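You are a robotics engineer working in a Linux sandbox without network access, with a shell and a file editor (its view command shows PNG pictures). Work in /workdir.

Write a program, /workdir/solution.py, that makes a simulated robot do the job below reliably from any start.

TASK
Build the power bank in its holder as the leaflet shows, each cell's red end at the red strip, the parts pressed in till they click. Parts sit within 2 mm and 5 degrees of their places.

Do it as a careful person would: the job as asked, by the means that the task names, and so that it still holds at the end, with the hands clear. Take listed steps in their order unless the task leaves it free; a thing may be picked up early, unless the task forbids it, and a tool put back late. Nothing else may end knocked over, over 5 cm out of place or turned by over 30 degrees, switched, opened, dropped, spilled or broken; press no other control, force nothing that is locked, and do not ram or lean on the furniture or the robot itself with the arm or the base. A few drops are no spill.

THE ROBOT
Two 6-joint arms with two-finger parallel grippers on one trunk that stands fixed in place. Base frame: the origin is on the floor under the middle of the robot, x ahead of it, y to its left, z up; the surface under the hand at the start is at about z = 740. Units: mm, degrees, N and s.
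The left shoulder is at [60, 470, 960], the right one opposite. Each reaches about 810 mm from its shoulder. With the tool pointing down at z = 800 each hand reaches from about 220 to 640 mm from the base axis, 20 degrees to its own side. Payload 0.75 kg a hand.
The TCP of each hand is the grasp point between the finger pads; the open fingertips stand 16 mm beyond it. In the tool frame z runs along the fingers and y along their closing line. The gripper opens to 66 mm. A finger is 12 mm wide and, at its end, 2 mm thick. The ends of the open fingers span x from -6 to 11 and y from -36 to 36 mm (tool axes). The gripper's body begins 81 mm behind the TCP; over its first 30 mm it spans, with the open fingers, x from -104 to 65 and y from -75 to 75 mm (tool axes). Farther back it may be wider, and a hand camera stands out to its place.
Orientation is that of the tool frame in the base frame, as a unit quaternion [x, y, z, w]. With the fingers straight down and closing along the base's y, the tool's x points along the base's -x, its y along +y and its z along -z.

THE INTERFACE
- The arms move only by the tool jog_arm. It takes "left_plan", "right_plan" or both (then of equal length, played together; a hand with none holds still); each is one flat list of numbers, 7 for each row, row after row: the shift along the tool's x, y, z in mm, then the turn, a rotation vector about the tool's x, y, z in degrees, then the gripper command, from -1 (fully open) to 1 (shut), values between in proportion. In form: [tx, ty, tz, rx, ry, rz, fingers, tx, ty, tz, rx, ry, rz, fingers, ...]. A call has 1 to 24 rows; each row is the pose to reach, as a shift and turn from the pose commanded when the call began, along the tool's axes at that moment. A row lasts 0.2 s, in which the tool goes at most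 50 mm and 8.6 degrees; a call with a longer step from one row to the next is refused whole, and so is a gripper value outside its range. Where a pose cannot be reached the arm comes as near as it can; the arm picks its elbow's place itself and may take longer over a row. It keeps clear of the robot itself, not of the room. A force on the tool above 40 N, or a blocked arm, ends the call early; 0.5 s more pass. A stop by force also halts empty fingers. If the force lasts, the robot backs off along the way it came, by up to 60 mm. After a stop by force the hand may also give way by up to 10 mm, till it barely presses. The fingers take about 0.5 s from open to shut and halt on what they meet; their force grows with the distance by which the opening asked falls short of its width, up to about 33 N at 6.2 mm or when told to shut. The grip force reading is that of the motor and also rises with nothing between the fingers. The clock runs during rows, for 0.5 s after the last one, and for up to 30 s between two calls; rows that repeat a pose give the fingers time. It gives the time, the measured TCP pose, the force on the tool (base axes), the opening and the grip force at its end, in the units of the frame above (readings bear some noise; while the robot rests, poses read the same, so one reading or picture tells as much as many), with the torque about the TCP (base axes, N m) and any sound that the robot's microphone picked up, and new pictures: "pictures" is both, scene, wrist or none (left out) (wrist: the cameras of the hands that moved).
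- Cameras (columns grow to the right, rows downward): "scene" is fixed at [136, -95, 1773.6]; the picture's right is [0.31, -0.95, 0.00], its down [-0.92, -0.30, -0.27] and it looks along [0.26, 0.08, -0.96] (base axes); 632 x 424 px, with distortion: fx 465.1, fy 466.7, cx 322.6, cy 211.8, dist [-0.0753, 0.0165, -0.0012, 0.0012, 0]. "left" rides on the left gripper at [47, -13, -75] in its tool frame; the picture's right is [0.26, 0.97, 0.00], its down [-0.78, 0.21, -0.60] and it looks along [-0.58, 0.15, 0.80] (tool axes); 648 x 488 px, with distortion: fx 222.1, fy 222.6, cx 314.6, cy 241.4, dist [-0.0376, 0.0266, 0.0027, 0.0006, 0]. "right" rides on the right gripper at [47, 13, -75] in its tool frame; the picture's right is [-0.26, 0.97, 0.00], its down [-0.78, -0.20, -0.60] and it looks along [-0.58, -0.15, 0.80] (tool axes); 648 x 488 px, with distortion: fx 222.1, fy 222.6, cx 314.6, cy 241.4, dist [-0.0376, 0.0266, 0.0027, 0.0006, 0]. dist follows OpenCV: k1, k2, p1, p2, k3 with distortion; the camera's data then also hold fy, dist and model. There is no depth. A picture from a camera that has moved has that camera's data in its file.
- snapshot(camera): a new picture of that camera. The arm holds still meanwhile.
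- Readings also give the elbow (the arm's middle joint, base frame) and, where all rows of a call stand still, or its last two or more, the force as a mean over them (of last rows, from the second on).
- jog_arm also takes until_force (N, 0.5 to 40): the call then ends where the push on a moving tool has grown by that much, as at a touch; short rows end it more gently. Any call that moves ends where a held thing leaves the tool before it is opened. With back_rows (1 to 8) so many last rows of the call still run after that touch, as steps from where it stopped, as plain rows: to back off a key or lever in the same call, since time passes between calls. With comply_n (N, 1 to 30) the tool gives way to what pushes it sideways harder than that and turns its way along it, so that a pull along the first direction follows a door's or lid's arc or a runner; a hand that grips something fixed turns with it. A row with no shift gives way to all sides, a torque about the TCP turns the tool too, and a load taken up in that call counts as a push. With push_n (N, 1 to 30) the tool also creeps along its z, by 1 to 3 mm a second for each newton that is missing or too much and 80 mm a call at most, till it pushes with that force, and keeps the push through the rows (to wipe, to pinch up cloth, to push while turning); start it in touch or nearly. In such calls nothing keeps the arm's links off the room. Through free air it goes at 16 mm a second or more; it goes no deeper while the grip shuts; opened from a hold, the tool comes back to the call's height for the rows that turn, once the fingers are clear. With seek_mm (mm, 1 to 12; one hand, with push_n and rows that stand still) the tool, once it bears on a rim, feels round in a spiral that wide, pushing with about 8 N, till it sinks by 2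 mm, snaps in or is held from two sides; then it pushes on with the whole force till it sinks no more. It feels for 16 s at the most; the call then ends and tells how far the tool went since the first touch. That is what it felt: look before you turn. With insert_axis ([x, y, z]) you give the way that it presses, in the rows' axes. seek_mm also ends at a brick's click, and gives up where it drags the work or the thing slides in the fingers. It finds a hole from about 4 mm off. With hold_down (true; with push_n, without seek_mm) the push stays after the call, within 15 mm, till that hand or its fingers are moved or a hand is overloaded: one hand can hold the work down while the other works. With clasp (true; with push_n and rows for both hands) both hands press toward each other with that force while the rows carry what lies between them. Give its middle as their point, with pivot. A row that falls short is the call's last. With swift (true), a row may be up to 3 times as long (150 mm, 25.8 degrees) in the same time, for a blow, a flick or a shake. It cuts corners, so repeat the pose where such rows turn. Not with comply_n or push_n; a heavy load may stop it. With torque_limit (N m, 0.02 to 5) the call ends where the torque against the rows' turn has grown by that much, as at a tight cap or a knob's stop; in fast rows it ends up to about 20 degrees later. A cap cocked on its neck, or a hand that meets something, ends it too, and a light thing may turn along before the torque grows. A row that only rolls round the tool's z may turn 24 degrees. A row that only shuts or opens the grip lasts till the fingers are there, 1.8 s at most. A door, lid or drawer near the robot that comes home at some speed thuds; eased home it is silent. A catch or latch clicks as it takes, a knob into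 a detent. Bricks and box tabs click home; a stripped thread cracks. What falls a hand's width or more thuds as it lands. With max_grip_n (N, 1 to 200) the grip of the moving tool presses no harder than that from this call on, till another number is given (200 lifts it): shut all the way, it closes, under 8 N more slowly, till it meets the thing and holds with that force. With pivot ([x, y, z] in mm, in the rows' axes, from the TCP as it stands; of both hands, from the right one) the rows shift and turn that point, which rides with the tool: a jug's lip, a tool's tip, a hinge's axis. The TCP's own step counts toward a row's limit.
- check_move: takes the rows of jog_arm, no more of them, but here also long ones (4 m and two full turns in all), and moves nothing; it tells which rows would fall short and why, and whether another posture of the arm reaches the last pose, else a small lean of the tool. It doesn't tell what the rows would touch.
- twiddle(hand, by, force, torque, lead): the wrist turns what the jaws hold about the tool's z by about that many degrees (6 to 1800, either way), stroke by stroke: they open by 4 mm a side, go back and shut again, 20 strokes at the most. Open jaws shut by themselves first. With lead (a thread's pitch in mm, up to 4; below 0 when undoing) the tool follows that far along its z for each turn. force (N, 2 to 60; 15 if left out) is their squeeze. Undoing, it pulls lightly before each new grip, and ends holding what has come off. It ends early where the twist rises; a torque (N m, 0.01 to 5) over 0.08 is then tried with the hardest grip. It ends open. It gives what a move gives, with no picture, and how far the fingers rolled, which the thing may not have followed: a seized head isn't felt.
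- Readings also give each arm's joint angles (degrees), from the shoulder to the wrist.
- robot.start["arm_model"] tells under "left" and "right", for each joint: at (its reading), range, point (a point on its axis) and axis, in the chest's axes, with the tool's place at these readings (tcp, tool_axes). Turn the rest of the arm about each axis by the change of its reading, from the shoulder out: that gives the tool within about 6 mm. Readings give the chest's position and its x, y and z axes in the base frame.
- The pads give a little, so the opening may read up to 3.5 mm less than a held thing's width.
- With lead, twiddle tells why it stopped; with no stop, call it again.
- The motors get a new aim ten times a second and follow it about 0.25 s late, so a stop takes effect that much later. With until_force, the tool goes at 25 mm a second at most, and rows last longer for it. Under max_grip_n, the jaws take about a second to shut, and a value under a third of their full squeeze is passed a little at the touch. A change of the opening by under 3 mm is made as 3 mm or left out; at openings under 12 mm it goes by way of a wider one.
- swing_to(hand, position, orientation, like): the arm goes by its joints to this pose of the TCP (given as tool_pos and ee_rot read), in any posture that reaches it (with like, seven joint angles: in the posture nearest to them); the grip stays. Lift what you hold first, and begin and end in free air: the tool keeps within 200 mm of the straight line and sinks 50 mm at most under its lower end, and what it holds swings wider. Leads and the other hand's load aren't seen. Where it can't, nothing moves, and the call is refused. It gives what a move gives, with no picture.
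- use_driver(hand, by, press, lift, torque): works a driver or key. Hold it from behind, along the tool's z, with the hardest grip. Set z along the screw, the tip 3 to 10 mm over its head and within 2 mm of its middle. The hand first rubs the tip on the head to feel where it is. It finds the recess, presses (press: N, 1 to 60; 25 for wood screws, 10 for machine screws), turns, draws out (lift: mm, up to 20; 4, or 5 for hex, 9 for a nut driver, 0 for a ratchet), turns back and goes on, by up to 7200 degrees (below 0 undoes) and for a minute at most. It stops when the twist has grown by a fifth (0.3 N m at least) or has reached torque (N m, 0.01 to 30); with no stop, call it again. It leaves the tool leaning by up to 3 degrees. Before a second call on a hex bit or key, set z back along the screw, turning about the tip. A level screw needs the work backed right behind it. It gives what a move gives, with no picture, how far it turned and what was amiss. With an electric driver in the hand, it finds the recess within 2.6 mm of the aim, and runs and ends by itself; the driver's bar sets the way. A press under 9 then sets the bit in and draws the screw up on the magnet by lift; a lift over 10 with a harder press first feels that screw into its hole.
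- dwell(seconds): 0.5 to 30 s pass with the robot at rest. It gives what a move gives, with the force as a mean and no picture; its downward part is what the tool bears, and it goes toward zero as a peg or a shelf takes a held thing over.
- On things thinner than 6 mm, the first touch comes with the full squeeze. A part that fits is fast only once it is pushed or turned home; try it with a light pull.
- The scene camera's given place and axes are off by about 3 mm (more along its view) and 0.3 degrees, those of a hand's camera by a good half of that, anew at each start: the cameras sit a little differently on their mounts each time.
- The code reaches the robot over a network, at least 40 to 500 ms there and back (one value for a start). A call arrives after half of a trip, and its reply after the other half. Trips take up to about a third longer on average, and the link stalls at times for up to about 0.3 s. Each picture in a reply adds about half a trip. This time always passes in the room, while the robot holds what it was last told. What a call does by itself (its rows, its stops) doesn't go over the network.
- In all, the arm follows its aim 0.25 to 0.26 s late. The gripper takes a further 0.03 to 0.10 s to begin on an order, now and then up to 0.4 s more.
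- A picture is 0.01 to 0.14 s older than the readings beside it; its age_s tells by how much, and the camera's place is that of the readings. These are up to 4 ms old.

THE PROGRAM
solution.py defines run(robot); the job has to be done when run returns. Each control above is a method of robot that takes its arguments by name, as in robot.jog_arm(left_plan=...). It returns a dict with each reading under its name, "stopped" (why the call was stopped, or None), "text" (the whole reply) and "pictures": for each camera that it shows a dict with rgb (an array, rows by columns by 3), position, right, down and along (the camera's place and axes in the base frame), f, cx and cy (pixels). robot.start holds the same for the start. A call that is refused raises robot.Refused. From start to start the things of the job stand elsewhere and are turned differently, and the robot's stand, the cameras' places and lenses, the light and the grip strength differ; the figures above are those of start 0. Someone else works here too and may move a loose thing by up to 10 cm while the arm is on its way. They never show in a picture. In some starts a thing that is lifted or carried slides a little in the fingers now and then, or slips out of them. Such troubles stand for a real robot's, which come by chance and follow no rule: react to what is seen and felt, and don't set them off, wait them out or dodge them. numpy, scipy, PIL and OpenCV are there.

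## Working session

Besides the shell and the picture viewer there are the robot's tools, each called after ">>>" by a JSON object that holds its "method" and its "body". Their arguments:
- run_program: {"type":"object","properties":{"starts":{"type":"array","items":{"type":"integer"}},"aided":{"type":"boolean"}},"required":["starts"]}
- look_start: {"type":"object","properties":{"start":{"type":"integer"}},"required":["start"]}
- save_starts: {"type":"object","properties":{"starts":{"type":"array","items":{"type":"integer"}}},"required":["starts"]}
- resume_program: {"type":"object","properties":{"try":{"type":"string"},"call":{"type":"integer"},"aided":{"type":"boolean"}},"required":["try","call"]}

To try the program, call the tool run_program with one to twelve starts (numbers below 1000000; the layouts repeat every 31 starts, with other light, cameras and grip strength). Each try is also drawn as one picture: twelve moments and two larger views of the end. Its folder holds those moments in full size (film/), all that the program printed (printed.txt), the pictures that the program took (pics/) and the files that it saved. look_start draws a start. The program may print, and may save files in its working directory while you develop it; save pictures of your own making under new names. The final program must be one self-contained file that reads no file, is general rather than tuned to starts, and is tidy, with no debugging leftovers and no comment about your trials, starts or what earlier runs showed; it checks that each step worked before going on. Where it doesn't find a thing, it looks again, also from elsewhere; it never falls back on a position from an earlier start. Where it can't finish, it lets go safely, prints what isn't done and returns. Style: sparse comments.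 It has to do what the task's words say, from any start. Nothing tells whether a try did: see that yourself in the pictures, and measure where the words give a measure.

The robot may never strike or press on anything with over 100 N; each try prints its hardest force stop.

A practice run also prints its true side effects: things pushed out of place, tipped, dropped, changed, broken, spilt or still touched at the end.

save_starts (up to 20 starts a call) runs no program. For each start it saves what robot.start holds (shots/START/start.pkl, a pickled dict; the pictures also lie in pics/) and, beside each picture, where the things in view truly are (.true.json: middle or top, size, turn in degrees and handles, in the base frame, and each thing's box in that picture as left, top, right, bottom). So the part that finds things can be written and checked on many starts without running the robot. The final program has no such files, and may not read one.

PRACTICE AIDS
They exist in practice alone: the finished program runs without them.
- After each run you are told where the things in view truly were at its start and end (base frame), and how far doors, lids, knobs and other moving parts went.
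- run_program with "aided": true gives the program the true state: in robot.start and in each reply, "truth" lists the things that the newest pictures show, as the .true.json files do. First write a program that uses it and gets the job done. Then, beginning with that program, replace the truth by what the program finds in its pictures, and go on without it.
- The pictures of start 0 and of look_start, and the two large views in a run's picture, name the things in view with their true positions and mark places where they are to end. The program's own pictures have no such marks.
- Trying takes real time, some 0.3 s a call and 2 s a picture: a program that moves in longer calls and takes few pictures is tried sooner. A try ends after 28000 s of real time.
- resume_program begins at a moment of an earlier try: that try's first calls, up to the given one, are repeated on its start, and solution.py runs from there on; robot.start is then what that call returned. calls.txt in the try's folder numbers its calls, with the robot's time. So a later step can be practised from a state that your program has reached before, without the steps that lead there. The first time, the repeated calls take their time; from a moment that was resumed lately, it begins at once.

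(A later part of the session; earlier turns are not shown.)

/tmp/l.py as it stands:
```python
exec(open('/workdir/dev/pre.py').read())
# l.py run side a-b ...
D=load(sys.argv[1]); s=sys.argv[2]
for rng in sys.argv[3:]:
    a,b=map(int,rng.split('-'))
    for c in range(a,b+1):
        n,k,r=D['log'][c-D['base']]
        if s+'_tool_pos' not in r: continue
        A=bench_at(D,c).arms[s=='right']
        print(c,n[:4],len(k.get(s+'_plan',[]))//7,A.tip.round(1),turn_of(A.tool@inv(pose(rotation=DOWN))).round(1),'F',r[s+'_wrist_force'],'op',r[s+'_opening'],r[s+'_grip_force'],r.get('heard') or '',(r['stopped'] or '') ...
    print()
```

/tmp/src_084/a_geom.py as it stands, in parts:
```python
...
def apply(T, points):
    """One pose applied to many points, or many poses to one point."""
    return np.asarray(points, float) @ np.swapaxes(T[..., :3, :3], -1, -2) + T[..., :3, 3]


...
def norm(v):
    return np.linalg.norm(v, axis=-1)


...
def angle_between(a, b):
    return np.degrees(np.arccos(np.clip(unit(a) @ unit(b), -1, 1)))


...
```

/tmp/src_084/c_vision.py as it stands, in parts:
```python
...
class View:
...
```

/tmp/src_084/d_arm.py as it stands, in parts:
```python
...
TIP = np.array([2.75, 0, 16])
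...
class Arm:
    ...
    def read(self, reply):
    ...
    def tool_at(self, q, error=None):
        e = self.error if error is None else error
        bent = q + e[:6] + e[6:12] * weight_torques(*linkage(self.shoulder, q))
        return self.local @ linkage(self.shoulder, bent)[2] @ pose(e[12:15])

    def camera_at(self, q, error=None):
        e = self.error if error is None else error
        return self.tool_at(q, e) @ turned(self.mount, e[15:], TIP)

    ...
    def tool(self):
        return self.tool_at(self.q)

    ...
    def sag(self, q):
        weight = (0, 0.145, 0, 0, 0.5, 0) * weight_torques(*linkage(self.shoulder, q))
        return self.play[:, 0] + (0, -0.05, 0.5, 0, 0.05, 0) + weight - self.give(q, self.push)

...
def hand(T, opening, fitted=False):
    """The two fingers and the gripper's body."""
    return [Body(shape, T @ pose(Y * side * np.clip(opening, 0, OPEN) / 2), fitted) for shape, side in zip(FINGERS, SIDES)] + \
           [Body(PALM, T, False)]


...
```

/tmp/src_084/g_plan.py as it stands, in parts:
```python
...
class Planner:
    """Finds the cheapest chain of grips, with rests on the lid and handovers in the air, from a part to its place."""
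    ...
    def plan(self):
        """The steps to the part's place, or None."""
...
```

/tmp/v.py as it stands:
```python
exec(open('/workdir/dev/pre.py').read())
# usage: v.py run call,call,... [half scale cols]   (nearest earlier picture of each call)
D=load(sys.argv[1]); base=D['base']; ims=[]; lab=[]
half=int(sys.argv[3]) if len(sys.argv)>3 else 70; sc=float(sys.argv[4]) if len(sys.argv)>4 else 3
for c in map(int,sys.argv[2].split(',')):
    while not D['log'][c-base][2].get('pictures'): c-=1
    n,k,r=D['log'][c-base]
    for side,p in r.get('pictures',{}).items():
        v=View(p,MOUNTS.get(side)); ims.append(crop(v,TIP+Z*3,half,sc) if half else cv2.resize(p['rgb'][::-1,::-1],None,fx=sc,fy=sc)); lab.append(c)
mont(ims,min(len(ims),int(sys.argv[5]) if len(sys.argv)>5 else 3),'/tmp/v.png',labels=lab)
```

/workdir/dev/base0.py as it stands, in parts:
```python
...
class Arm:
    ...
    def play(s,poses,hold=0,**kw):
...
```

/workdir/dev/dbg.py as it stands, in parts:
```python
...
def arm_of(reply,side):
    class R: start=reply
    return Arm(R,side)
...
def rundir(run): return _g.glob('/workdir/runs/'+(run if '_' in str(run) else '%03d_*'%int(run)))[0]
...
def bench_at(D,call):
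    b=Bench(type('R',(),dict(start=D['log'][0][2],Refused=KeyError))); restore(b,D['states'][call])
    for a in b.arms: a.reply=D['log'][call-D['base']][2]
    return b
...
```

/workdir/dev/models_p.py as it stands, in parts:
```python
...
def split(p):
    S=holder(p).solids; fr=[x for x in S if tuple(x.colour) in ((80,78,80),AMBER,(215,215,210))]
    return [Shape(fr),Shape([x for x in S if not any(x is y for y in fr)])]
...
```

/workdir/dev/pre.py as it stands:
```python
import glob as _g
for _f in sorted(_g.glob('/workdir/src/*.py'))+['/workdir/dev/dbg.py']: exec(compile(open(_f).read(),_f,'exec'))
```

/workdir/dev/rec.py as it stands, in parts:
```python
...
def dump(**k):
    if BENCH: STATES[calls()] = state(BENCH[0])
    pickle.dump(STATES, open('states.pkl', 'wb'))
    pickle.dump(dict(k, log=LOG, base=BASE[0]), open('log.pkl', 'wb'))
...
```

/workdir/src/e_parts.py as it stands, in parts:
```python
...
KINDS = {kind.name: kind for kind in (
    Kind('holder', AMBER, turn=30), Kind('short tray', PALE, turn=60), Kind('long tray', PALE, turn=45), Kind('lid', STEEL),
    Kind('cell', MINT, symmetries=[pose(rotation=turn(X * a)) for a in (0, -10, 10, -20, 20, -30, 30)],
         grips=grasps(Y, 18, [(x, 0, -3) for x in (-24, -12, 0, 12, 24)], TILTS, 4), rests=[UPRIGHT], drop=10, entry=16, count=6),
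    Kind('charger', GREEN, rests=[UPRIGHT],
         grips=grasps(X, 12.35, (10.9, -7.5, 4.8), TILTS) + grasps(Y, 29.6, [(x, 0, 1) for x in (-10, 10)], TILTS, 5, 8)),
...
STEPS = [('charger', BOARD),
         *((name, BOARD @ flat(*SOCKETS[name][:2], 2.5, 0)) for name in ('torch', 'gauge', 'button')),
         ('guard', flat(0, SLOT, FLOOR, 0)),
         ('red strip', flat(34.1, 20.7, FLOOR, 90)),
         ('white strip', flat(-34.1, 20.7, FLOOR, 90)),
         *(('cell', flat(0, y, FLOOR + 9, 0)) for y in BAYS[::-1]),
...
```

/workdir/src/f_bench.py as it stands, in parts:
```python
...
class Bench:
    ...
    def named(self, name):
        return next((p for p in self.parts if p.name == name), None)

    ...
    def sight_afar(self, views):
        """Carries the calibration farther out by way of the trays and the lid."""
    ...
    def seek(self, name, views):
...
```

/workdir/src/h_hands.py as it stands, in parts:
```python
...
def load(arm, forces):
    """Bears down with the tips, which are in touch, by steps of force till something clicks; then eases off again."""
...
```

```bash
cd /workdir && cat > /tmp/mem.py <<'EOF'
exec(open('/workdir/dev/pre.py').read())
import resource,tracemalloc
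rss=lambda:resource.getrusage(resource.RUSAGE_SELF).ru_maxrss//1024
print('import',rss())
D=load('086_start217'); print('loaded',rss())
L=[int(l.split()[0]) for l in open('/workdir/runs/086_start217/trace.txt') if ' look ' in l][1:9]
b=bench_at(D,L[-1]); b.parts=[]; views=[]
for c in L:
    r=D['log'][c][2]; A=[a for a in b.arms if a.side in r.get('pictures',{})][0]; A.read(r)
    v=View(r['pictures'][A.side],A.camera_at(A.q),A.gain,hand(A.tool,A.opening)[:2]); v.arm,v.q=A,A.q; views.append(v)
print('views',rss())
b.sight_afar(views); print('afar',rss())
for n in list(KINDS)[1:]:
    b.seek(n,views); print(n,rss(),end='; ')
print()
print({k:(v.nbytes//2**20 if hasattr(v,'nbytes') else type(v).__name__) for k,v in views[0].__dict__.items()})
for n,pl in STEPS[:8]:
    Planner(b,b.named(n),b.shell.T@pl).plan(); print(n,rss(),end='; ')
EOF
python /tmp/mem.py; awk '$1>=250 && $1<=425' runs/086_start241/trace.txt | grep -v -E " look | refit|picked" | cut -c1-170 | head -44
```

```text
import 98
loaded 119
views 182
afar 506
short tray 506; long tray 506; lid 506; cell 506; charger 506; red strip 506; white strip 506; guard 506; torch 506; button 649; gauge 649; 
{'T': 0, 'f': 0, 'centre': 0, 'dist': 0, 'gain': 0, 'light': 3, 'rgb': 3, 'size': 0, 'fingers': 'list', 'maps': 'dict', 'depths': 0, 'arm': 'Arm', 'q': 0, 'tones': 3}
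charger 649; torch 649; gauge 649; button 649; guard 649; red strip 649; white strip 649; cell 649; 251 DONE torch
259 EXAMINE gauge True [ 408.1 -213.6  750.6] z[0.6  0.78 0.15] h139 true [ 408 -209  751] t81 y165 740-761
267 EXAMINE gauge True [ 407.6 -213.   750.8] z[0.6  0.79 0.16] h139 true [ 408 -209  751] t81 y165 740-761
283 SET DOWN
283 FETCH True
289 EXAMINE gauge True [ 381.2 -136.8  745.4] z[0.64 0.77 0.  ] h140 true [ 382 -138  745] t90 y-130 740-751
289 PLAN gauge pick:r/12@0 rest:r/12@0 pick:l/48@0 seat:l/42@0
302  hold d [0.3 0.  0.1] [ 0. -0.  0.] sh 0.93 op 24.8 true [ 381 -141  778] t91 y41 772-783
302 PLAN gauge rest:r/12@-0 pick:l/48@0 seat:l/42@0
304  bearing True [1.1 0.  0. ] sh 0.97 rel [-132.1   31.5   28.6] [ 80.5 -47.2 -46.8] sh 0.57 true [395  29 791] t90 y-143 785-797
308 PLAN gauge pick:l/48@0 seat:l/42@0
320  hold d [ 0.1 -0.   0. ] [0. 0. 0.] sh 0.89 op 24.8 true [396  29 814] t90 y-76 809-820
320 PLAN gauge seat:l/42@-0
321  hold d [0.2 0.  0.1] [ 0. -0.  0.] sh 0.81 op 24.8 true [534   1 796] t1 y89 787-804
321  bearing False [0. 0. 0.] sh 0.25 rel [-1.1 -0.  24.4] [ 0.4 -0.4 -0.5] sh 0.80 true [534   1 796] t1 y89 787-804
321 SETBACK in seat the shell is not seen
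324 PLAN gauge seat:l/42@-0
325  hold d [ 0. -0.  0.] [-0.  0. -0.] sh 0.80 op 24.8 true [535   1 794] t1 y89 786-803
325  bearing False [0. 0. 0.] sh 0.25 rel [-0.2 -0.3 23.3] [ 0.1  0.1 -0. ] sh 0.79 true [535   1 794] t1 y89 786-803
325 SETBACK in seat the shell is not seen
328 PLAN gauge rest:l/42@-0 pick:r/36@-1 seat:r/36@-1
331  bearing True [ 1.  -0.1  0.2] sh 1.00 rel [-132.7   34.9   21.7] [ -0.3   0.5 -59.4] sh 0.77 true [402  36 793] t1 y-150 785-801
335 PLAN gauge pick:r/36@-1 seat:r/36@-1
347  hold d [ 0.3 -0.1  0.2] [-0.  0.  0.] sh 0.75 op 9.9 true [402  35 816] t1 y-150 808-824
347 PLAN gauge seat:r/36@-1
350  hold d [-0.1 -0.  -0. ] [0. 0. 0.] sh 0.83 op 9.8 true [536   6 800] t1 y90 791-808
350  bearing True [ 1.7  0.5 -2.2] sh 0.31 rel [ 2.5  4.2 27.3] [ 0.9 -0.8 -0. ] sh 0.82 true [536   6 800] t1 y90 791-808
351  bearing True [ 0.2 -0.3 -0.6] sh 0.30 rel [-0.2 -2.3  7.7] [-0.6 -0.6  0.2] sh 0.83 true [533   0 781] t1 y90 773-789
355  bearing True [ 0.5  0.6 -0.6] sh 0.29 rel [1.  0.8 7. ] [ 0.  -0.5  0.4] sh 0.84 true [534   2 781] t1 y90 772-789
361  load False 1 [ 0.  -0.1 -0. ] [-7.5, -9.7, 11.3] 
362  bearing True [-0.3  1.5  0.8] sh 0.28 rel [0.3 2.7 3. ] [-0.2 -1.   0.2] sh 0.87 true [533   3 776] t1 y90 768-784
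362  touch [0.3 2.7 3. ] ends [0.3 2.7 2.8] [0.3 2.8 3.2] true [533   3 776] t1 y90 768-784
363  bearing True [-0.1  0.3 -0. ] sh 0.30 rel [-0.3  2.8  3.3] [-0.3 -0.8  0.1] sh 0.86 true [533   3 776] t1 y90 768-785
367  bearing False [0. 0. 0.] sh 0.21 rel [-0.1 -3.5 -0. ] [-0.4  0.3 -0.2] sh 0.88 true [533  -4 773] t2 y90 764-782
373  load False 1 [-0.3 -0.3 -1.8] [-3.7, -6.7, 6.9] 
374  bearing False [0. 0. 0.] sh 0.21 rel [ 1.   0.5 -1.2] [ 0.1 -0.3 -0.1] sh 0.93 true [534   0 772] t2 y90 763-780
374  touch [0.7 0.4 0. ] ends [ 0.7  0.4 -0.1] [0.7 0.4 0.1] true [534   0 772] t2 y90 763-780
380  load False 5 [-0.7 -0.1 -0.5] [12.9, 17.5, 31.9] 
381  bearing False [0. 0. 0.] sh 0.17 rel [-2.6 -2.3  0.2] [-0.6  0.3  0.3] sh 0.86 true [531  -3 772] t1 y91 764-781
385  bearing False [0. 0. 0.] sh 0.18 rel [-0.6 -1.4  0. ] [-0.3  0.4 -0.1] sh 0.82 true [533  -1 772] t1 y90 764-781
391  load False 1 [-0.1  0.  -0.2] [2.6, 4.1, 8.1] 
392  bearing False [0. 0. 0.] sh 0.17 rel [ 1.2 -0.2 -0.5] [-0.2 -0.6  0.4] sh 0.85 true [535   0 772] t0 y91 763-780
392  touch [ 1.1 -0.2  0. ] ends [ 1.1 -0.3 -0.1] [ 1.1 -0.1  0.1] true [535   0 772] t0 y91 763-780
398  load False 5 [-1.5 -1.4  0. ] [0.8, -0.4, 37.1] 
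```

View /workdir/runs/086_start241/film.png

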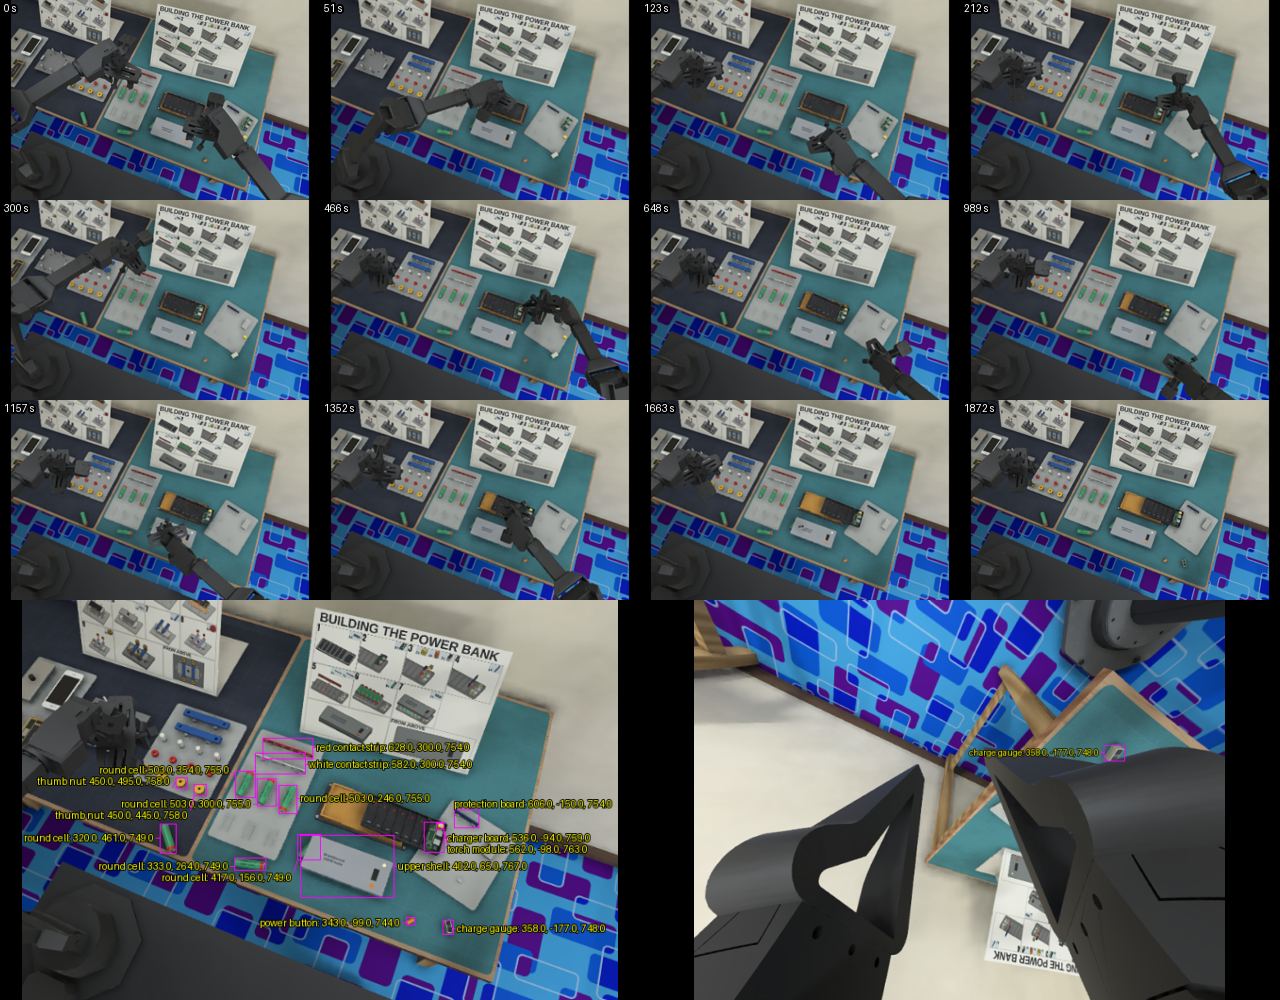

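```bash
cd /workdir && awk '$1>=230 && $1<=252' runs/086_start241/trace.txt | grep -v -E " look | refit|picked" | cut -c1-200; python /tmp/l.py 086_start241 right 192-204 236-252 | cut -c1-150; python - <<'EOF'
exec(open('/workdir/dev/pre.py').read())
D=load('086_start241'); last=None
for c,(n,k,r) in enumerate(D['log']):
    t={x['name']:(x['centre'],x['tilt']) for x in r.get('truth',[]) if x['name'] in('lower shell','charger board')} if r.get('pictures') else {}
    if t and t!=last and 185<c<330: print(c,t); last=t
EOF
```

```text
235  hold d [-0.   0.1 -0. ] [ 0.  0. -0.] sh 0.73 op 10.8 true [395  31 807] t89 y-70 802-813
235 PLAN torch seat:r/48@-1
237  hold d [-0.  -0.1 -0. ] [-0. -0.  0.] sh 0.82 op 10.8 true [558  -5 794] t2 y91 787-801
237  bearing True [0.7 1.5 1. ] sh 0.72 rel [-1.   5.8 26.1] [ 0.9  0.5 -0. ] sh 0.82 true [558  -5 794] t2 y91 787-801
238  bearing True [0.  0.1 0.2] sh 0.62 rel [-1.   0.5 10.5] [ 0.8  0.2 -0.2] sh 0.80 true [558 -11 778] t1 y91 771-785
240  bearing True [-0.3  0.3  0.4] sh 0.63 rel [-0.5  0.2  5. ] [ 0.  -0.  -0.1] sh 0.70 true [559 -11 773] t1 y91 765-780
243  load False 1 [ 0.4  0.5 -0.1] [0.9, 2.2, 5.6] 
244  bearing True [-0.4 -1.  -0.3] sh 0.53 rel [1.6 0.1 0.3] [ 0.4 -0.2 -0.4] sh 0.74 true [561 -10 768] t1 y91 761-775
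244  touch [1.6 0.1 0.3] ends [1.6 0.1 0.3] [1.6 0.1 0.4] true [561 -10 768] t1 y91 761-775
247  load True 2 [-0.3 -0.3 -1.4] [4.9, 6.7, 15.4] 
251 DONE torch
192 jog_ 13 [535.2  -2.6 778.4] [-40.6 -10.7 174.2] F [-6.4, -6.8, 2.8] op 0.0 25.8  
193 jog_ 9 [535.5  -3.7 770.1] [-40.6 -11.  174. ] F [-4.3, -4.4, 2.3] op 0.0 26.0  
194 jog_ 3 [535.2  -4.1 769.9] [-40.6 -10.6 174.6] F [5.0, 7.5, -2.9] op 0.0 25.4  
195 jog_ 3 [535.1  -4.9 766.6] [-40.6 -11.  174.3] F [13.4, 17.3, -4.8] op 0.0 26.1  
196 jog_ 3 [534.6  -5.1 766.5] [-40.4 -10.9 174.4] F [10.0, 12.3, -4.0] op 0.0 26.0  
197 jog_ 6 [534.6  -3.5 763. ] [-40.6 -11.5 174.4] F [-11.6, -14.1, 3.9] op 0.0 26.0  
198 jog_ 3 [533.6  -4.3 762.2] [-40.4 -10.7 174.4] F [0.5, 0.1, 9.5] op 0.0 25.4  
199 jog_ 3 [533.4  -4.6 761.7] [-40.6 -10.4 174.3] F [-2.7, -2.0, 16.3] op 0.0 25.7  
200 jog_ 3 [533.5  -4.8 761.6] [-40.5 -10.1 174.3] F [-4.8, -9.6, 21.7] op 0.0 25.7  
201 jog_ 3 [533.4  -4.8 761.4] [-40.4 -10.1 174.3] F [2.3, 1.7, 24.6] op 0.0 25.8  
202 jog_ 3 [531.6  -2.7 762.1] [-40.4 -10.4 174.4] F [-2.9, -4.1, 0.7] op 0.0 0.0  stopped in row 3 (right hand): the force
203 jog_ 8 [534.5   0.1 792.4] [-41.3 -11.6 173.9] F [1.7, 2.5, -5.7] op 0.0 0.1 snap 
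204 jog_ 8 [537.1   2.1 831. ] [-42.6 -13.3 173.6] F [2.2, 3.8, -5.1] op 0.0 0.0  

236 jog_ 24 [525.6  10.2 823.3] [-14.1 -47.   43.8] F [-9.0, -14.1, 3.9] op 10.8 32.6  
237 jog_ 11 [558.7  -6.8 794.5] [  0.6 -47.3  -0.9] F [-5.5, -6.7, 3.2] op 10.8 33.1  
238 jog_ 7 [558.5 -12.  778.8] [  0.4 -47.6  -1. ] F [0.4, 0.3, 3.5] op 10.8 33.0  
239 jog_ 6 [559.3 -12.5 772.8] [ -0.  -47.7  -0.6] F [-11.4, -15.3, 4.7] op 10.8 32.3  
241 jog_ 7 [561.1 -11.9 769. ] [  0.1 -48.3  -0.5] F [-11.3, -14.6, 7.6] op 10.8 33.5  
242 jog_ 3 [561.5 -11.4 768.8] [  0.2 -48.3  -0.5] F [0.9, 2.2, 5.6] op 10.8 32.8  
243 jog_ 2 [561.5 -11.4 769. ] [  0.  -48.2  -0.6] F [-2.9, -1.7, 4.7] op 10.8 33.7  
245 jog_ 3 [561.4 -12.5 768. ] [ -0.1 -48.2  -1. ] F [-0.9, 1.9, 11.3] op 10.8 33.2  
246 jog_ 3 [560.9 -12.7 766.8] [ -0.2 -48.4  -0.7] F [4.9, 6.7, 15.4] op 10.8 32.9 snap 
247 jog_ 2 [560.8 -12.7 767.2] [ -0.1 -48.   -0.9] F [-7.6, -9.5, 3.1] op 10.8 33.3  
248 jog_ 3 [560.4 -12.1 767.3] [  0. -48.  -1.] F [-10.2, -15.3, 5.0] op 15.8 0.1  
249 jog_ 8 [559.  -13.1 780.8] [ -0.1 -47.5  -0.6] F [9.3, 14.1, -7.5] op 15.8 0.1  
250 swin 0 [556.8 -13.7 774.9] [ -0.1 -47.1  -0.3] F [2.8, 3.9, 3.7] op 15.8 0.0  
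251 jog_ 8 [549.  -17.6 777. ] [ -1.1 -45.3   1. ] F [8.0, 12.1, -8.5] op 15.8 0.1  
252 jog_ 21 [ 397.4 -233.5  754.7] [  8.   -1.4 -82.2] F [2.0, 1.4, 3.6] op 15.8 0.0  

192 {'charger board': ([535.0, -6.0, 763.0], 0), 'lower shell': ([535.0, 65.0, 762.0], 0)}
205 {'charger board': ([534.0, -7.0, 762.0], 0)}
224 {'charger board': ([534.0, -7.0, 762.0], 0), 'lower shell': ([535.0, 64.0, 762.0], 0)}
244 {'charger board': ([535.0, -6.0, 762.0], 0), 'lower shell': ([535.0, 65.0, 762.0], 0)}
252 {'charger board': ([524.0, -28.0, 767.0], 0)}
292 {'charger board': ([524.0, -28.0, 767.0], 0), 'lower shell': ([530.0, 44.0, 767.0], 0)}
```

```bash
cd /workdir && cat > /tmp/r1.py <<'EOF'
exec(open('/workdir/dev/pre.py').read())
rows=[]
for run in sorted(os.path.basename(p) for p in _g.glob('/workdir/runs/0[78]*') if os.path.exists(p+'/states.pkl'))[int(sys.argv[1])::2]:
    if run<'074': continue
    D=pickle.load(open(rundir(run)+'/log.pkl','rb')); S=pickle.load(open(rundir(run)+'/states.pkl','rb'))
    A=arm_of(D['log'][0][2],'left'); B=arm_of(D['log'][0][2],'left')
    for c in sorted(S):
        if c-1 not in S or c-D['base']<1: continue
        n,k,r=D['log'][c-D['base']]
        if n!='jog_arm' or r['stopped']: continue
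        for j,side in enumerate(('left','right')):
            if side+'_plan' not in k: continue
            A.__dict__.update(S[c-1]['arms'][j]); B.__dict__.update(S[c]['arms'][j]); H=S[c]['holder'][:3,3]
            t0=A.tip
            if t0[2]>795: continue
            want=apply(B.tool_at(B.aim+B.sag(B.q)-A.ways*B.play[:,1]),TIP); d=want-t0
            if d[2]<12 or norm(d[:2])>d[2]: continue
            near=abs(t0[0]-H[0])<45 and abs(t0[1]-H[1])<100
            rows.append((run,c,side,near,A.held is not None,sum(p[2] for p in S[c]['parts']),d[2],B.tip-want,B.opening,t0-H,tilt:=angle_between(B.tool[:3,2],-Z)))
pickle.dump(rows,open('/tmp/rise%s.pkl'%sys.argv[1],'wb'))
EOF
(python /tmp/r1.py 0 & python /tmp/r1.py 1; wait); python - <<'EOF'
import pickle,numpy as np
np.set_printoptions(precision=1,suppress=True)
R=pickle.load(open('/tmp/rise0.pkl','rb'))+pickle.load(open('/tmp/rise1.pkl','rb'))
for near in (True,False):
  for held in (True,False):
    z=np.array([r[7][2] for r in R if r[3]==near and r[4]==held]); print(near,held,len(z),np.percentile(z,[0.1,1,5,50,95,99]))
for r in sorted(R,key=lambda r:r[7][2])[:22]: print(r[0],r[1],r[2],'near' if r[3] else '','held' if r[4] else '',r[5],'up %.0f'%r[6],r[7],'op',r[8],r[9],'%.0f'%r[10])
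EOF
```

```text
True True 98 [-28.5 -26.8  -5.3  -1.2   1.9  12.3]
True False 1824 [-21.1  -8.8  -6.2  -2.2   2.1   5.3]
False True 1039 [-20.5 -16.4  -5.2  -1.1   1.7   2.9]
False False 812 [-23.2 -20.3 -16.5  -1.1   1.8   3.2]
079_start125 388 right near held 3 up 40 [-12.4 -10.2 -28.7] op 7.8 [-24.2 -62.7  38.7] 8
086_start241 251 right near  2 up 29 [ -7.8  -3.  -26.8] op 15.8 [ 21.6 -75.8  34.9] 45
086_start241 616 left near held 2 up 40 [ -6.3   7.8 -26.7] op 9.8 [  1.1 -65.1  38.1] 34
076_start64 155 right   0 up 59 [ -6.5  -1.8 -23.7] op 24.0 [ 127.4 -301.3   36.6] 19
076_start62 562 left near held 6 up 105 [ -1.4   0.4 -23.6] op 0.8 [-36.9  13.7  35.6] 31
080_start163 77 right   1 up 49 [ -2.4  -4.4 -23.1] op 0.0 [ 85.  -88.4  26.5] 33
084_start158 225 right   3 up 82 [ -4.6  -0.9 -22.2] op 41.0 [ 102.9 -125.9   25.3] 27
078_start112 557 right   7 up 59 [ -1.9  -5.2 -21.8] op 42.3 [-71.6  95.7  26.5] 29
079_start125 502 right   3 up 40 [ -5.9  -6.8 -21.4] op 18.6 [-138.3  118.8    2.1] 51
075_start30 232 right   3 up 37 [ -7.5  -5.8 -21.2] op 32.6 [  57.3 -177.5   33.2] 16
086_start241 190 right near  0 up 57 [ -3.9  -2.  -21.2] op 0.0 [ 10.7 -79.4  41.5] 28
080_start161 311 right  held 4 up 77 [ -4.7  -2.9 -21.2] op 1.4 [  70.5 -186.7   46.7] 12
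082_start179 62 right near  0 up 57 [ -1.7  -2.8 -21. ] op 0.0 [ 10.7 -79.6  42.1] 27
076_start57 173 left   3 up 51 [ -3.7   3.  -20.5] op 32.8 [ 89.4 107.1  34.6] 19
080_start169 327 right  held 4 up 76 [ -4.7  -2.1 -20.5] op 1.4 [  89.3 -190.4   48.2] 12
086_start219 64 right near  0 up 66 [ -2.1  -2.5 -20.4] op 0.0 [ 13.4 -77.9  45.3] 23
086_start246 124 right   2 up 43 [ -4.8  -2.3 -20.4] op 15.8 [ 148.5 -308.3   35.3] 22
082_start171 78 right   1 up 58 [ -3.8  -0.4 -20.4] op 36.1 [ 175.  -247.4   35.2] 38
082_start179 138 right near  2 up 29 [ -5.3  -3.8 -20.3] op 15.7 [ 22.8 -77.7  37.2] 46
079_start129 94 right   1 up 30 [ -4.8  -2.1 -20.2] op 36.0 [  74.3 -141.2   26. ] 29
080_start163 81 right   1 up 34 [ -5.   -3.2 -20.2] op 0.0 [ 84.9 -77.4  32.3] 26
082_start168 63 right near  0 up 38 [ -4.3  -5.4 -20.2] op 0.0 [ 10.5 -79.8  42.3] 11
```

```bash
cd /workdir && sed -n 8,58p src/b_models.py | cut -c1-170; python /tmp/v.py 086_start241 240,244 60 4 2
```

```text
MIRROR, CHIP, GOLD = (110, 140, 140), (80, 78, 80), (190, 160, 100)
SIDEWAYS = pose(rotation=turn(Y * 90))
SIDES = (-1, 1)
FLOOR = 18.0
BAYS = 75.7 - 22 * np.arange(6)
SLOT, POCKET = -49.05, -70.6
SOCKETS = {'torch': (26.0, -3.83, 5.3, 6.3), 'gauge': (0.0, 7.6, 13.3, 5.75), 'button': (-24.85, 7.09, 4.8, 4.8)}


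def holder_shape():
    """The origin is on the table, and the charger's pocket lies toward -y."""
    s = [prism(rounded(49.5, 109.4, 5.6), 0, 4.9, BLACK), box(-43.5, 43.5, -96.1, 96.1, 4.9, 15.5, AMBER)]
    for a in SIDES:
        s.append(box(-40, 40, a * 92.8, a * 96.1, 15.5, 20.8, AMBER))
        for b in SIDES:
            s += [prism(circle(a * 42.8, b * 103.35, 3.2, 12), 4.9, 5, WHITE),
                  box(a * 40, a * 43.5, b * 46, b * 96.1, 15.5, 20.8, AMBER)]
    return Shape(s)


def shell_shape():
    outline = rounded(38.8, 91.7, 4.5)
    s = [prism(outline, 15.5, FLOOR, BLACK), box(-30.3, 30.3, SLOT - 1.8, SLOT + 1.8, FLOOR, FLOOR + 0.1, INK)]
    for a in SIDES:
        s += [prism([p for p in outline if a * p[0] > 35.6] + [(a * 35.56, b * 91.3) for b in SIDES], FLOOR, 25.2, BLACK),
              prism([(b * x, a * y) for b in SIDES for x, y in ((35.56, 88.5), (35.56, 91.3), (34.3, 91.7))], FLOOR, 25.2, BLACK),
              box(a * 35.56, a * 36.5, -86.4, 86.4, 25.2, 27.6, BLACK), box(-33.7, 33.7, a * 88.5, a * 89.2, 25.2, 27.6, BLACK),
              box(-35.56, 35.56, SLOT + a * 1.8, SLOT + a * 4.4, FLOOR, 26.2, BLACK),
              box(a * 30.3, a * 35.56, SLOT - 1.8, SLOT + 1.8, FLOOR, 26.2, BLACK),
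              box(a * 33.2, a * 34.7, POCKET - 16.8, POCKET + 16.4, FLOOR, 19.9, BLACK)]
        s += [box(a * 15, a * 33.2, POCKET - 0.2 + b * 15.15, POCKET - 0.2 + b * 16.6, FLOOR, 19.9, BLACK) for b in SIDES]
    for y in BAYS:
        s += [box(20.35, 27.35, y - 1, y + 1, FLOOR, FLOOR + 0.05, RED), box(22.85, 24.85, y - 3.5, y + 3.5, FLOOR, FLOOR + 0.06, RED),
              box(-24.75, -23, y - 3.55, y + 3.55, FLOOR, FLOOR + 0.05, PALE), box(-32.6, 32.6, y + 9.5, y + 12.5, FLOOR, 26.2, BLACK)]
    return Shape(s)


def charger_shape():
    s = [box(-32.85, 32.85, -14.8, 14.8, 0, 2.5, GREEN), box(-28.65, -21.25, -11.55, -4.15, 2.5, 5.5, CHIP)]
    s += [box(a * 4.72, a * 17.07, -14.2, -0.68, 2.5, 7.7, STEEL) for a in SIDES]
    return Shape(s + [wall for socket in SOCKETS.values() for wall in rim(*socket, 1.22, 2.5, 4.2, CREAM)])


def guard_shape():
    return Shape([box(-30, 30, -1.4, 1.4, 0, 17, BLUE)] +
                 [box(x - 2.55, x + 2.55, -1.5, 1.5, 10.6, 15.5, CHIP) for x in (-18, -9, 9, 18)] +
                 [box(x - 1.1, x + 1.1, -1.5, 1.5, 1.6, 5.6, GOLD) for x in range(-12, 13, 6)])


def strip_shape(colour):
    """On white the contacts look darker or lighter with the light, so they are left out there."""
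```

View /tmp/v.png

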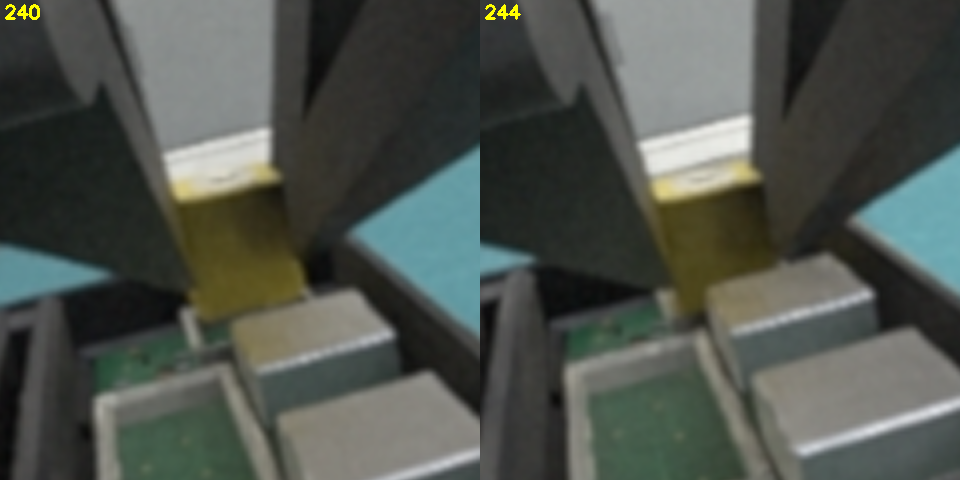

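```bash
cd /workdir && sed -i "s/            if side+'_plan' not in k: continue/            if side+'_plan' not in k or len(k[side+'_plan'])>7*14: continue/" /tmp/r1.py && (python /tmp/r1.py 0 & python /tmp/r1.py 1; wait); python - <<'EOF'
import pickle,numpy as np
np.set_printoptions(precision=1,suppress=True)
R=pickle.load(open('/tmp/rise0.pkl','rb'))+pickle.load(open('/tmp/rise1.pkl','rb'))
for near in (True,False):
  for held in (True,False):
    z=np.array([r[7][2] for r in R if r[3]==near and r[4]==held]); print(near,held,len(z),np.percentile(z,[0.1,1,5,50,95,99]))
for r in sorted(R,key=lambda r:r[7][2])[:20]: print(r[0],r[1],r[2],'near' if r[3] else '','held' if r[4] else '',r[5],'up %.0f'%r[6],r[7],'op',r[8],r[9],'%.0f'%r[10])
print('torch')
for r in sorted(R,key=lambda r:-r[10]):
    if r[3] and not r[4] and r[5]==1 and 12<r[8]<17 and r[9][2]<32 and r[10]>35: print(r[0],r[1],r[2],r[5],'up %.0f'%r[6],r[7],'op',r[8],r[9],'%.0f'%r[10])
EOF
python /tmp/l.py 082_start179 right 131-140 | cut -c1-150
```

```text
True True 97 [-28.5 -26.8  -5.   -1.2   1.9  12.4]
True False 1708 [-17.4  -7.7  -6.1  -2.3   1.5   4. ]
False True 1013 [-8.9 -6.3 -4.7 -1.   1.7  2.9]
False False 573 [-18.4  -9.4  -5.4  -0.9   2.1   3.7]
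079_start125 388 right near held 3 up 40 [-12.4 -10.2 -28.7] op 7.8 [-24.2 -62.7  38.7] 8
086_start241 251 right near  2 up 29 [ -7.8  -3.  -26.8] op 15.8 [ 21.6 -75.8  34.9] 45
086_start241 616 left near held 2 up 40 [ -6.3   7.8 -26.7] op 9.8 [  1.1 -65.1  38.1] 34
079_start125 502 right   3 up 40 [ -5.9  -6.8 -21.4] op 18.6 [-138.3  118.8    2.1] 51
082_start179 138 right near  2 up 29 [ -5.3  -3.8 -20.3] op 15.7 [ 22.8 -77.7  37.2] 46
076_start68 109 right near  2 up 29 [ -5.5  -3.6 -16.3] op 15.8 [ 22.3 -76.6  38.7] 40
076_start81 128 right   2 up 14 [ -6.4  -4.9 -16.1] op 0.0 [89.1 16.4 14.1] 39
076_start81 150 right   2 up 14 [ -4.4  -6.1 -14.3] op 0.0 [89.3 15.4 13.1] 42
084_start173 756 right  held 11 up 35 [ -2.7  -4.5 -12.3] op 17.1 [-211.3  257.1    5.9] 30
086_start241 621 left   2 up 40 [ -2.8   4.  -11.1] op 20.8 [-142.4 -157.6    5.8] 31
079_start125 220 right near  3 up 14 [  5.1  -7.8 -11.1] op 0.0 [-18.5 -71.6  25.8] 47
080_start176 229 left   3 up 40 [ -3.    3.5 -11. ] op 33.1 [79.  66.6 49.8] 36
078_start115 199 left   3 up 34 [-1.9  2.4 -9.4] op 19.4 [-176.8 -112.4   40.2] 47
080_start176 278 left   3 up 40 [-1.   1.5 -9.4] op 33.1 [81.6 65.5 47.6] 36
080_start176 257 left   3 up 40 [-1.3  2.5 -9.3] op 33.1 [79.9 63.7 49.5] 36
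080_start176 285 left   3 up 40 [-1.8  2.  -9.1] op 33.1 [83.  64.1 49.8] 37
081_start165 168 left near  2 up 20 [-3.2  2.4 -9. ] op 29.9 [  1.3 -61.3  27.9] 41
081_start176 302 left  held 5 up 35 [-3.3  0.9 -8.9] op 0.7 [114.8 292.5  19.3] 41
082_start185 487 right near  7 up 20 [-2.5 -3.  -8.9] op 8.1 [  1.7 -34.1  36.9] 36
080_start162 148 right near  1 up 20 [-2.6 -1.2 -8.8] op 15.9 [ 26.5 -74.9  28.2] 36
torch
082_start179 136 right 1 up 20 [-1.1 -1.7 -4.3] op 15.7 [ 25.4 -74.1  27.6] 48
086_start241 249 right 1 up 20 [-1.4 -1.  -6.5] op 15.8 [ 25.2 -74.2  27.3] 48
076_start68 107 right 1 up 20 [-0.7 -1.5 -2.8] op 15.8 [ 25.7 -74.7  26.9] 42
086_start221 106 right 1 up 20 [ 0.1  1.3 -0.6] op 15.9 [ 25.6 -73.5  26.3] 42
077_start64 115 right 1 up 20 [-0.8 -1.4 -3.3] op 15.8 [ 26.  -74.7  26.1] 42
080_start161 106 right 1 up 20 [0.6 0.3 1.6] op 15.8 [ 26.5 -72.7  25.9] 42
078_start95 121 right 1 up 20 [-0.  -0.2 -1.2] op 15.8 [ 26.1 -73.9  26.8] 42
079_start128 110 right 1 up 20 [ 0.2 -0.8 -2.9] op 16.0 [ 26.8 -74.9  26.2] 41
076_start65 113 right 1 up 20 [1.  0.7 1.6] op 15.9 [ 23.1 -73.4  27.8] 37
084_start158 119 right 1 up 20 [ 0.1 -0.2 -0.2] op 15.8 [ 23.7 -74.8  26.5] 37
081_start167 123 right 1 up 20 [ 0.5 -0.2  0. ] op 15.8 [ 25.3 -73.   25.6] 36
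078_start93 187 right 1 up 20 [-0.2 -0.4 -0.5] op 16.0 [ 27.3 -74.7  26.7] 36
084_start173 116 right 1 up 20 [ 0.7 -1.2 -0. ] op 15.9 [ 25.1 -74.   26.1] 36
076_start62 106 right 1 up 20 [-0.  -1.6 -0.5] op 15.8 [ 26.9 -73.5  27.4] 36
081_start164 120 right 1 up 20 [-0.1 -1.7 -0.5] op 15.8 [ 25.9 -74.2  27.5] 36
084_start204 123 right 1 up 20 [-0.2 -1.6  0.6] op 15.9 [ 24.9 -74.9  26. ] 36
080_start156 130 right 1 up 20 [-1.6 -2.3 -6.6] op 15.9 [ 26.9 -72.9  26.6] 36
086_start217 108 right 1 up 20 [-0.2  0.   0.3] op 15.8 [ 24.9 -73.1  27. ] 36
080_start169 121 right 1 up 20 [ 0.2  0.8 -0.7] op 15.8 [ 25.9 -75.7  26.7] 36
075_start7 111 right 1 up 20 [ 0.5  0.1 -0. ] op 15.8 [ 25.2 -74.5  25.8] 36
084_start1010 110 right 1 up 20 [ 0.2 -1.7 -1.1] op 15.8 [ 24.5 -74.2  26.2] 36
076_start81 114 right 1 up 20 [-0.4 -2.2 -1.7] op 15.7 [ 25.9 -74.   25.4] 36
079_start125 130 right 1 up 20 [-1.  -2.1 -3.9] op 15.8 [ 25.7 -73.5  26.6] 36
082_start185 119 right 1 up 20 [-1.  -0.3 -2.7] op 15.9 [ 25.3 -73.9  26.2] 36
078_start111 118 right 1 up 20 [-2.  -2.  -2.8] op 15.8 [ 26.4 -73.2  28.1] 36
080_start163 124 right 1 up 20 [-0.6 -0.8 -2.1] op 16.0 [ 25.1 -75.2  27.4] 36
075_start28 119 right 1 up 20 [-0.9 -0.9 -1.6] op 15.9 [ 24.9 -75.   26.8] 36
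086_start240 143 right 1 up 20 [-1.4 -2.6 -4.7] op 15.8 [ 25.3 -74.3  27.4] 36
081_start176 113 right 1 up 20 [-1.3 -2.  -3.3] op 15.9 [ 25.4 -74.3  26.6] 36
078_start112 139 right 1 up 20 [-1.2 -2.2 -3.4] op 15.7 [ 25.  -74.7  25. ] 36
086_start266 118 right 1 up 20 [-1.9 -1.2 -2.2] op 15.8 [ 25.4 -74.1  27.5] 36
078_start115 116 right 1 up 20 [-2.7 -3.7 -7.6] op 16.0 [ 25.2 -74.1  25.3] 36
086_start219 114 right 1 up 20 [-1.4 -0.8 -2.6] op 15.8 [ 26.6 -73.6  30.4] 36
078_start116 167 right 1 up 20 [-0.9 -0.9 -2.3] op 15.9 [ 26.3 -73.7  25.9] 36
079_start127 114 right 1 up 20 [-0.2 -1.  -3. ] op 15.8 [ 24.2 -74.3  25.9] 36
080_start162 148 right 1 up 20 [-2.6 -1.2 -8.8] op 15.9 [ 26.5 -74.9  28.2] 36
082_start170 122 right 1 up 20 [-2.2 -1.9 -4.3] op 15.9 [ 25.5 -74.5  26.2] 35
086_start246 116 right 1 up 20 [-0.4 -0.6 -0.1] op 15.8 [ 25.7 -74.1  26.9] 35
081_start165 116 right 1 up 20 [-1.2 -2.  -7. ] op 15.6 [ 26.7 -74.5  25. ] 35
079_start149 166 left 1 up 20 [-1.8  2.6 -4.4] op 15.7 [ 25.9 -73.7  26.4] 35
082_start175 147 right 1 up 20 [-2.  -2.2 -6.2] op 15.8 [ 24.8 -74.3  26.8] 35
080_start176 120 right 1 up 20 [-1.4 -0.6 -3.2] op 15.9 [ 24.9 -74.9  25.7] 35
075_start29 120 right 1 up 20 [-0.7 -1.2 -4.6] op 15.8 [ 27.7 -72.4  27.9] 35
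132 jog_ 3 [562.1 -12.1 769.1] [ -0.7 -48.4  -0.4] F [-3.7, -4.3, 12.3] op 10.9 32.9  
133 jog_ 3 [561.6 -12.2 768. ] [ -0.7 -48.3  -0.5] F [1.0, -0.5, 18.5] op 10.9 32.6 snap 
134 jog_ 2 [561.5 -12.2 768.3] [ -0.7 -48.3  -0.5] F [-0.7, 0.5, 2.3] op 10.9 33.3  
135 jog_ 3 [560.9 -11.6 767.6] [ -0.5 -48.1  -0.6] F [0.9, 1.2, 0.8] op 15.7 0.0  
136 jog_ 8 [559.7 -13.3 783.3] [ -0.9 -47.7  -0.9] F [10.2, 15.7, -7.4] op 15.7 0.1  
137 swin 0 [558.3 -15.2 777.2] [ -1.4 -47.4  -0.7] F [-3.9, -4.6, 3.8] op 15.7 0.0  
138 jog_ 8 [553.  -19.8 785.6] [ -2.3 -46.3  -0.2] F [11.9, 16.0, -6.3] op 15.7 0.1  
139 jog_ 24 [ 393.1 -229.5  769. ] [  7.6   4.6 -97.7] F [1.7, 1.9, 2.9] op 15.7 0.0  
140 jog_ 24 [ 409.1 -213.8  783.6] [ 14.1 -10.2  23.7] F [0.7, 1.6, 3.6] op 15.7 0.1  
```

```bash
cd /workdir && cat > /tmp/r2.py <<'EOF'
exec(open('/workdir/dev/pre.py').read())
np.set_printoptions(precision=1)
for run,a,b_ in eval(sys.argv[1]):
    D=load(run); print(run)
    for c in range(a,b_+1):
        n,k,r=D['log'][c]; A=bench_at(D,c).arms[1]
        print(c,n[:4],len(k.get('right_plan',[]))//7,'q',A.q,'q-aim-sag',(A.q-A.aim-A.sag(A.q)).round(1),'tip',A.tip, [x for x in r if not x.startswith(('left','right','chest')) and x not in('t','stopped','text','pictures','truth','heard')],r['stopped'] or '')
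EOF
python /tmp/r2.py "[('086_start241',247,256),('082_start179',135,142),('076_start68',106,112),('080_start162',147,152)]"
```

```text
086_start241
247 jog_ 2 q [ 53.7  64.   50.3 -54.6  45.6  90.8] q-aim-sag [ 0.  -0.3 -0.2  0.2  0.  -0.4] tip [560.8 -12.7 767.2] ['stops so far'] 
248 jog_ 3 q [ 53.7  64.   50.3 -54.5  45.6  90.9] q-aim-sag [ 0.1 -0.3 -0.2  0.3  0.  -0.3] tip [560.4 -12.1 767.3] ['stops so far'] 
249 jog_ 8 q [ 53.7  62.   51.4 -53.2  46.2  89. ] q-aim-sag [-0.   1.  -0.1 -0.  -0.4  0.2] tip [559.  -13.1 780.8] ['stops so far'] 
250 swin 0 q [ 53.7  62.1  52.2 -53.4  45.5  89.4] q-aim-sag [ 0.   0.1  0.8 -0.1 -0.7  0.4] tip [556.8 -13.7 774.9] ['stops so far'] 
251 jog_ 8 q [ 54.   60.7  53.3 -50.9  46.9  86.4] q-aim-sag [ 0.3  2.6 -0.   0.4 -0.3  0.1] tip [549.  -17.6 777. ] ['stops so far'] 
252 jog_ 21 q [ 35.   27.  113.1   0.5  30.9 121. ] q-aim-sag [ 0.3 -0.2 -0.4 -0.2  0.  -0.3] tip [ 397.4 -233.5  754.7] ['stops so far'] 
253 jog_ 11 q [ 36.7  28.5 105.4  -0.8  44.8 155.1] q-aim-sag [-0.3 -0.6  0.6  0.1 -0.2 -0.2] tip [ 394.4 -225.2  769.7] ['stops so far'] 
254 jog_ 24 q [ 32.3  23.5 111.3  16.3  32.   22.1] q-aim-sag [ 0.4 -0.5 -0.8 -0.3  0.7  0.6] tip [ 409.6 -210.5  790.7] ['stops so far'] 
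255 jog_ 11 q [ 30.9  24.8 113.5  21.9  27.5 -19.4] q-aim-sag [ 0.3 -0.6 -0.5 -0.1  0.1  0.3] tip [ 411.9 -216.8  775.8] ['stops so far'] 
256 jog_ 24 q [ 24.1  24.5 115.3  42.6  35.3  66.1] q-aim-sag [ 0.2 -0.4 -0.4  0.5 -0.  -1.2] tip [ 402.8 -221.2  786.1] ['stops so far'] 
082_start179
135 jog_ 3 q [ 53.9  64.5  49.2 -54.5  46.5  90.5] q-aim-sag [-0.  -0.5 -0.   0.   0.2  0.1] tip [560.9 -11.6 767.6] ['stops so far'] 
136 jog_ 8 q [ 53.9  62.5  50.1 -53.3  47.7  89. ] q-aim-sag [ 0.   1.1 -0.5  0.   0.2  0.5] tip [559.7 -13.3 783.3] ['stops so far'] 
137 swin 0 q [ 53.9  62.9  50.2 -53.3  47.8  89.1] q-aim-sag [0.  0.5 0.1 0.  0.1 0. ] tip [558.3 -15.2 777.2] ['stops so far'] 
138 jog_ 8 q [ 54.   61.   51.5 -51.4  49.3  86.7] q-aim-sag [ 0.1  2.2  0.1  0.  -0.1  0.6] tip [553.  -19.8 785.6] ['stops so far'] 
139 jog_ 24 q [ 33.5  25.3 112.3   7.8  35.  129.5] q-aim-sag [ 0.3 -0.3 -0.5 -0.1  0.  -0.2] tip [ 393.1 -229.5  769. ] ['stops so far'] 
140 jog_ 24 q [ 31.9  23.7 113.2  19.2  28.7  -3.4] q-aim-sag [ 0.4 -0.2 -0.4 -0.   0.2  0.6] tip [ 409.1 -213.8  783.6] ['stops so far'] 
141 jog_ 9 q [ 31.4  25.7 113.4  21.6  27.3 -33.4] q-aim-sag [ 0.3 -0.6 -0.4 -0.1  0.1  0.4] tip [ 408.4 -216.3  769. ] ['stops so far'] 
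142 jog_ 24 q [ 35.1  25.2 107.1   6.1  39.9 100.5] q-aim-sag [-0.3 -0.7  0.5  0.4 -0.3 -0.8] tip [ 403.2 -209.9  789.2] ['stops so far'] 
076_start68
106 jog_ 3 q [ 43.9  48.4  79.7 -53.9  32.8 -92.8] q-aim-sag [-0.  -0.6  0.2 -0.3  0.1  0.3] tip [ 560.4 -115.5  766.9] ['stops so far'] 
107 jog_ 8 q [ 43.9  46.2  80.2 -51.3  34.  -95.8] q-aim-sag [ 0.   1.  -0.1 -0.2  0.   0.3] tip [ 559.6 -117.   784.1] ['stops so far'] 
108 swin 0 q [ 43.9  46.6  80.2 -50.4  34.  -96.5] q-aim-sag [ 0.   0.4  0.   1.  -0.1 -0.7] tip [ 557.  -117.5  778.7] ['stops so far'] 
109 jog_ 8 q [  43.9   44.2   81.   -46.2   35.6 -101.2] q-aim-sag [ 0.1  1.9  0.7  0.4 -0.4  0.1] tip [ 551.4 -121.1  791.2] ['stops so far'] 
110 jog_ 12 q [  54.3   52.1   62.3   -6.8   51.6 -143.3] q-aim-sag [-0.2 -0.6  0.7  0.  -0.2  0.1] tip [429.4   3.6 762.3] ['stops so far'] 
111 jog_ 14 q [  38.    57.    56.5   44.3   60.  -153.8] q-aim-sag [ 0.2 -0.7  0.4 -0.1 -0.   0.1] tip [450.6  -0.  772.5] ['stops so far'] 
112 jog_ 23 q [  -0.    -9.5  114.4    0.6   65.1 -150.4] q-aim-sag [ 0.2  0.8 -0.4  0.2 -0.1 -0.2] tip [ 399.  -479.9  975.6] ['stops so far'] 
080_start162
147 jog_ 3 q [  43.8   50.6   72.3  -43.3   39.1 -106.5] q-aim-sag [ 0.1 -0.4 -0.1  0.   0.5  0.1] tip [ 568.3 -108.8  768.2] [] 
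148 jog_ 8 q [  43.8   49.2   72.2  -40.6   41.  -109.6] q-aim-sag [ 0.   1.4 -0.3  0.6  0.2 -0.6] tip [ 565.7 -110.1  779.3] [] 
149 swin 0 q [  43.8   49.2   72.1  -40.2   41.2 -109.8] q-aim-sag [ 0.  -0.  -0.1  0.5  0.2 -0.2] tip [ 564.9 -109.7  779.4] [] 
150 jog_ 8 q [  43.8   46.5   71.4  -37.2   44.3 -113.6] q-aim-sag [ 0.   1.1 -0.3  0.3  0.3 -0.4] tip [ 564.  -110.9  804.4] [] 
151 jog_ 14 q [ 34.8  41.8  80.5  -6.3  52.4 -98.1] q-aim-sag [ 0.2 -0.6 -0.3 -0.1 -0.1 -0.3] tip [ 503.8 -186.6  767.9] [] 
152 jog_ 18 q [  39.5   38.7   86.8  -22.8   51.3 -157.9] q-aim-sag [-0.2 -0.6 -0.3  0.2  0.1  0.3] tip [ 492.4 -196.5  776.5] [] 
```

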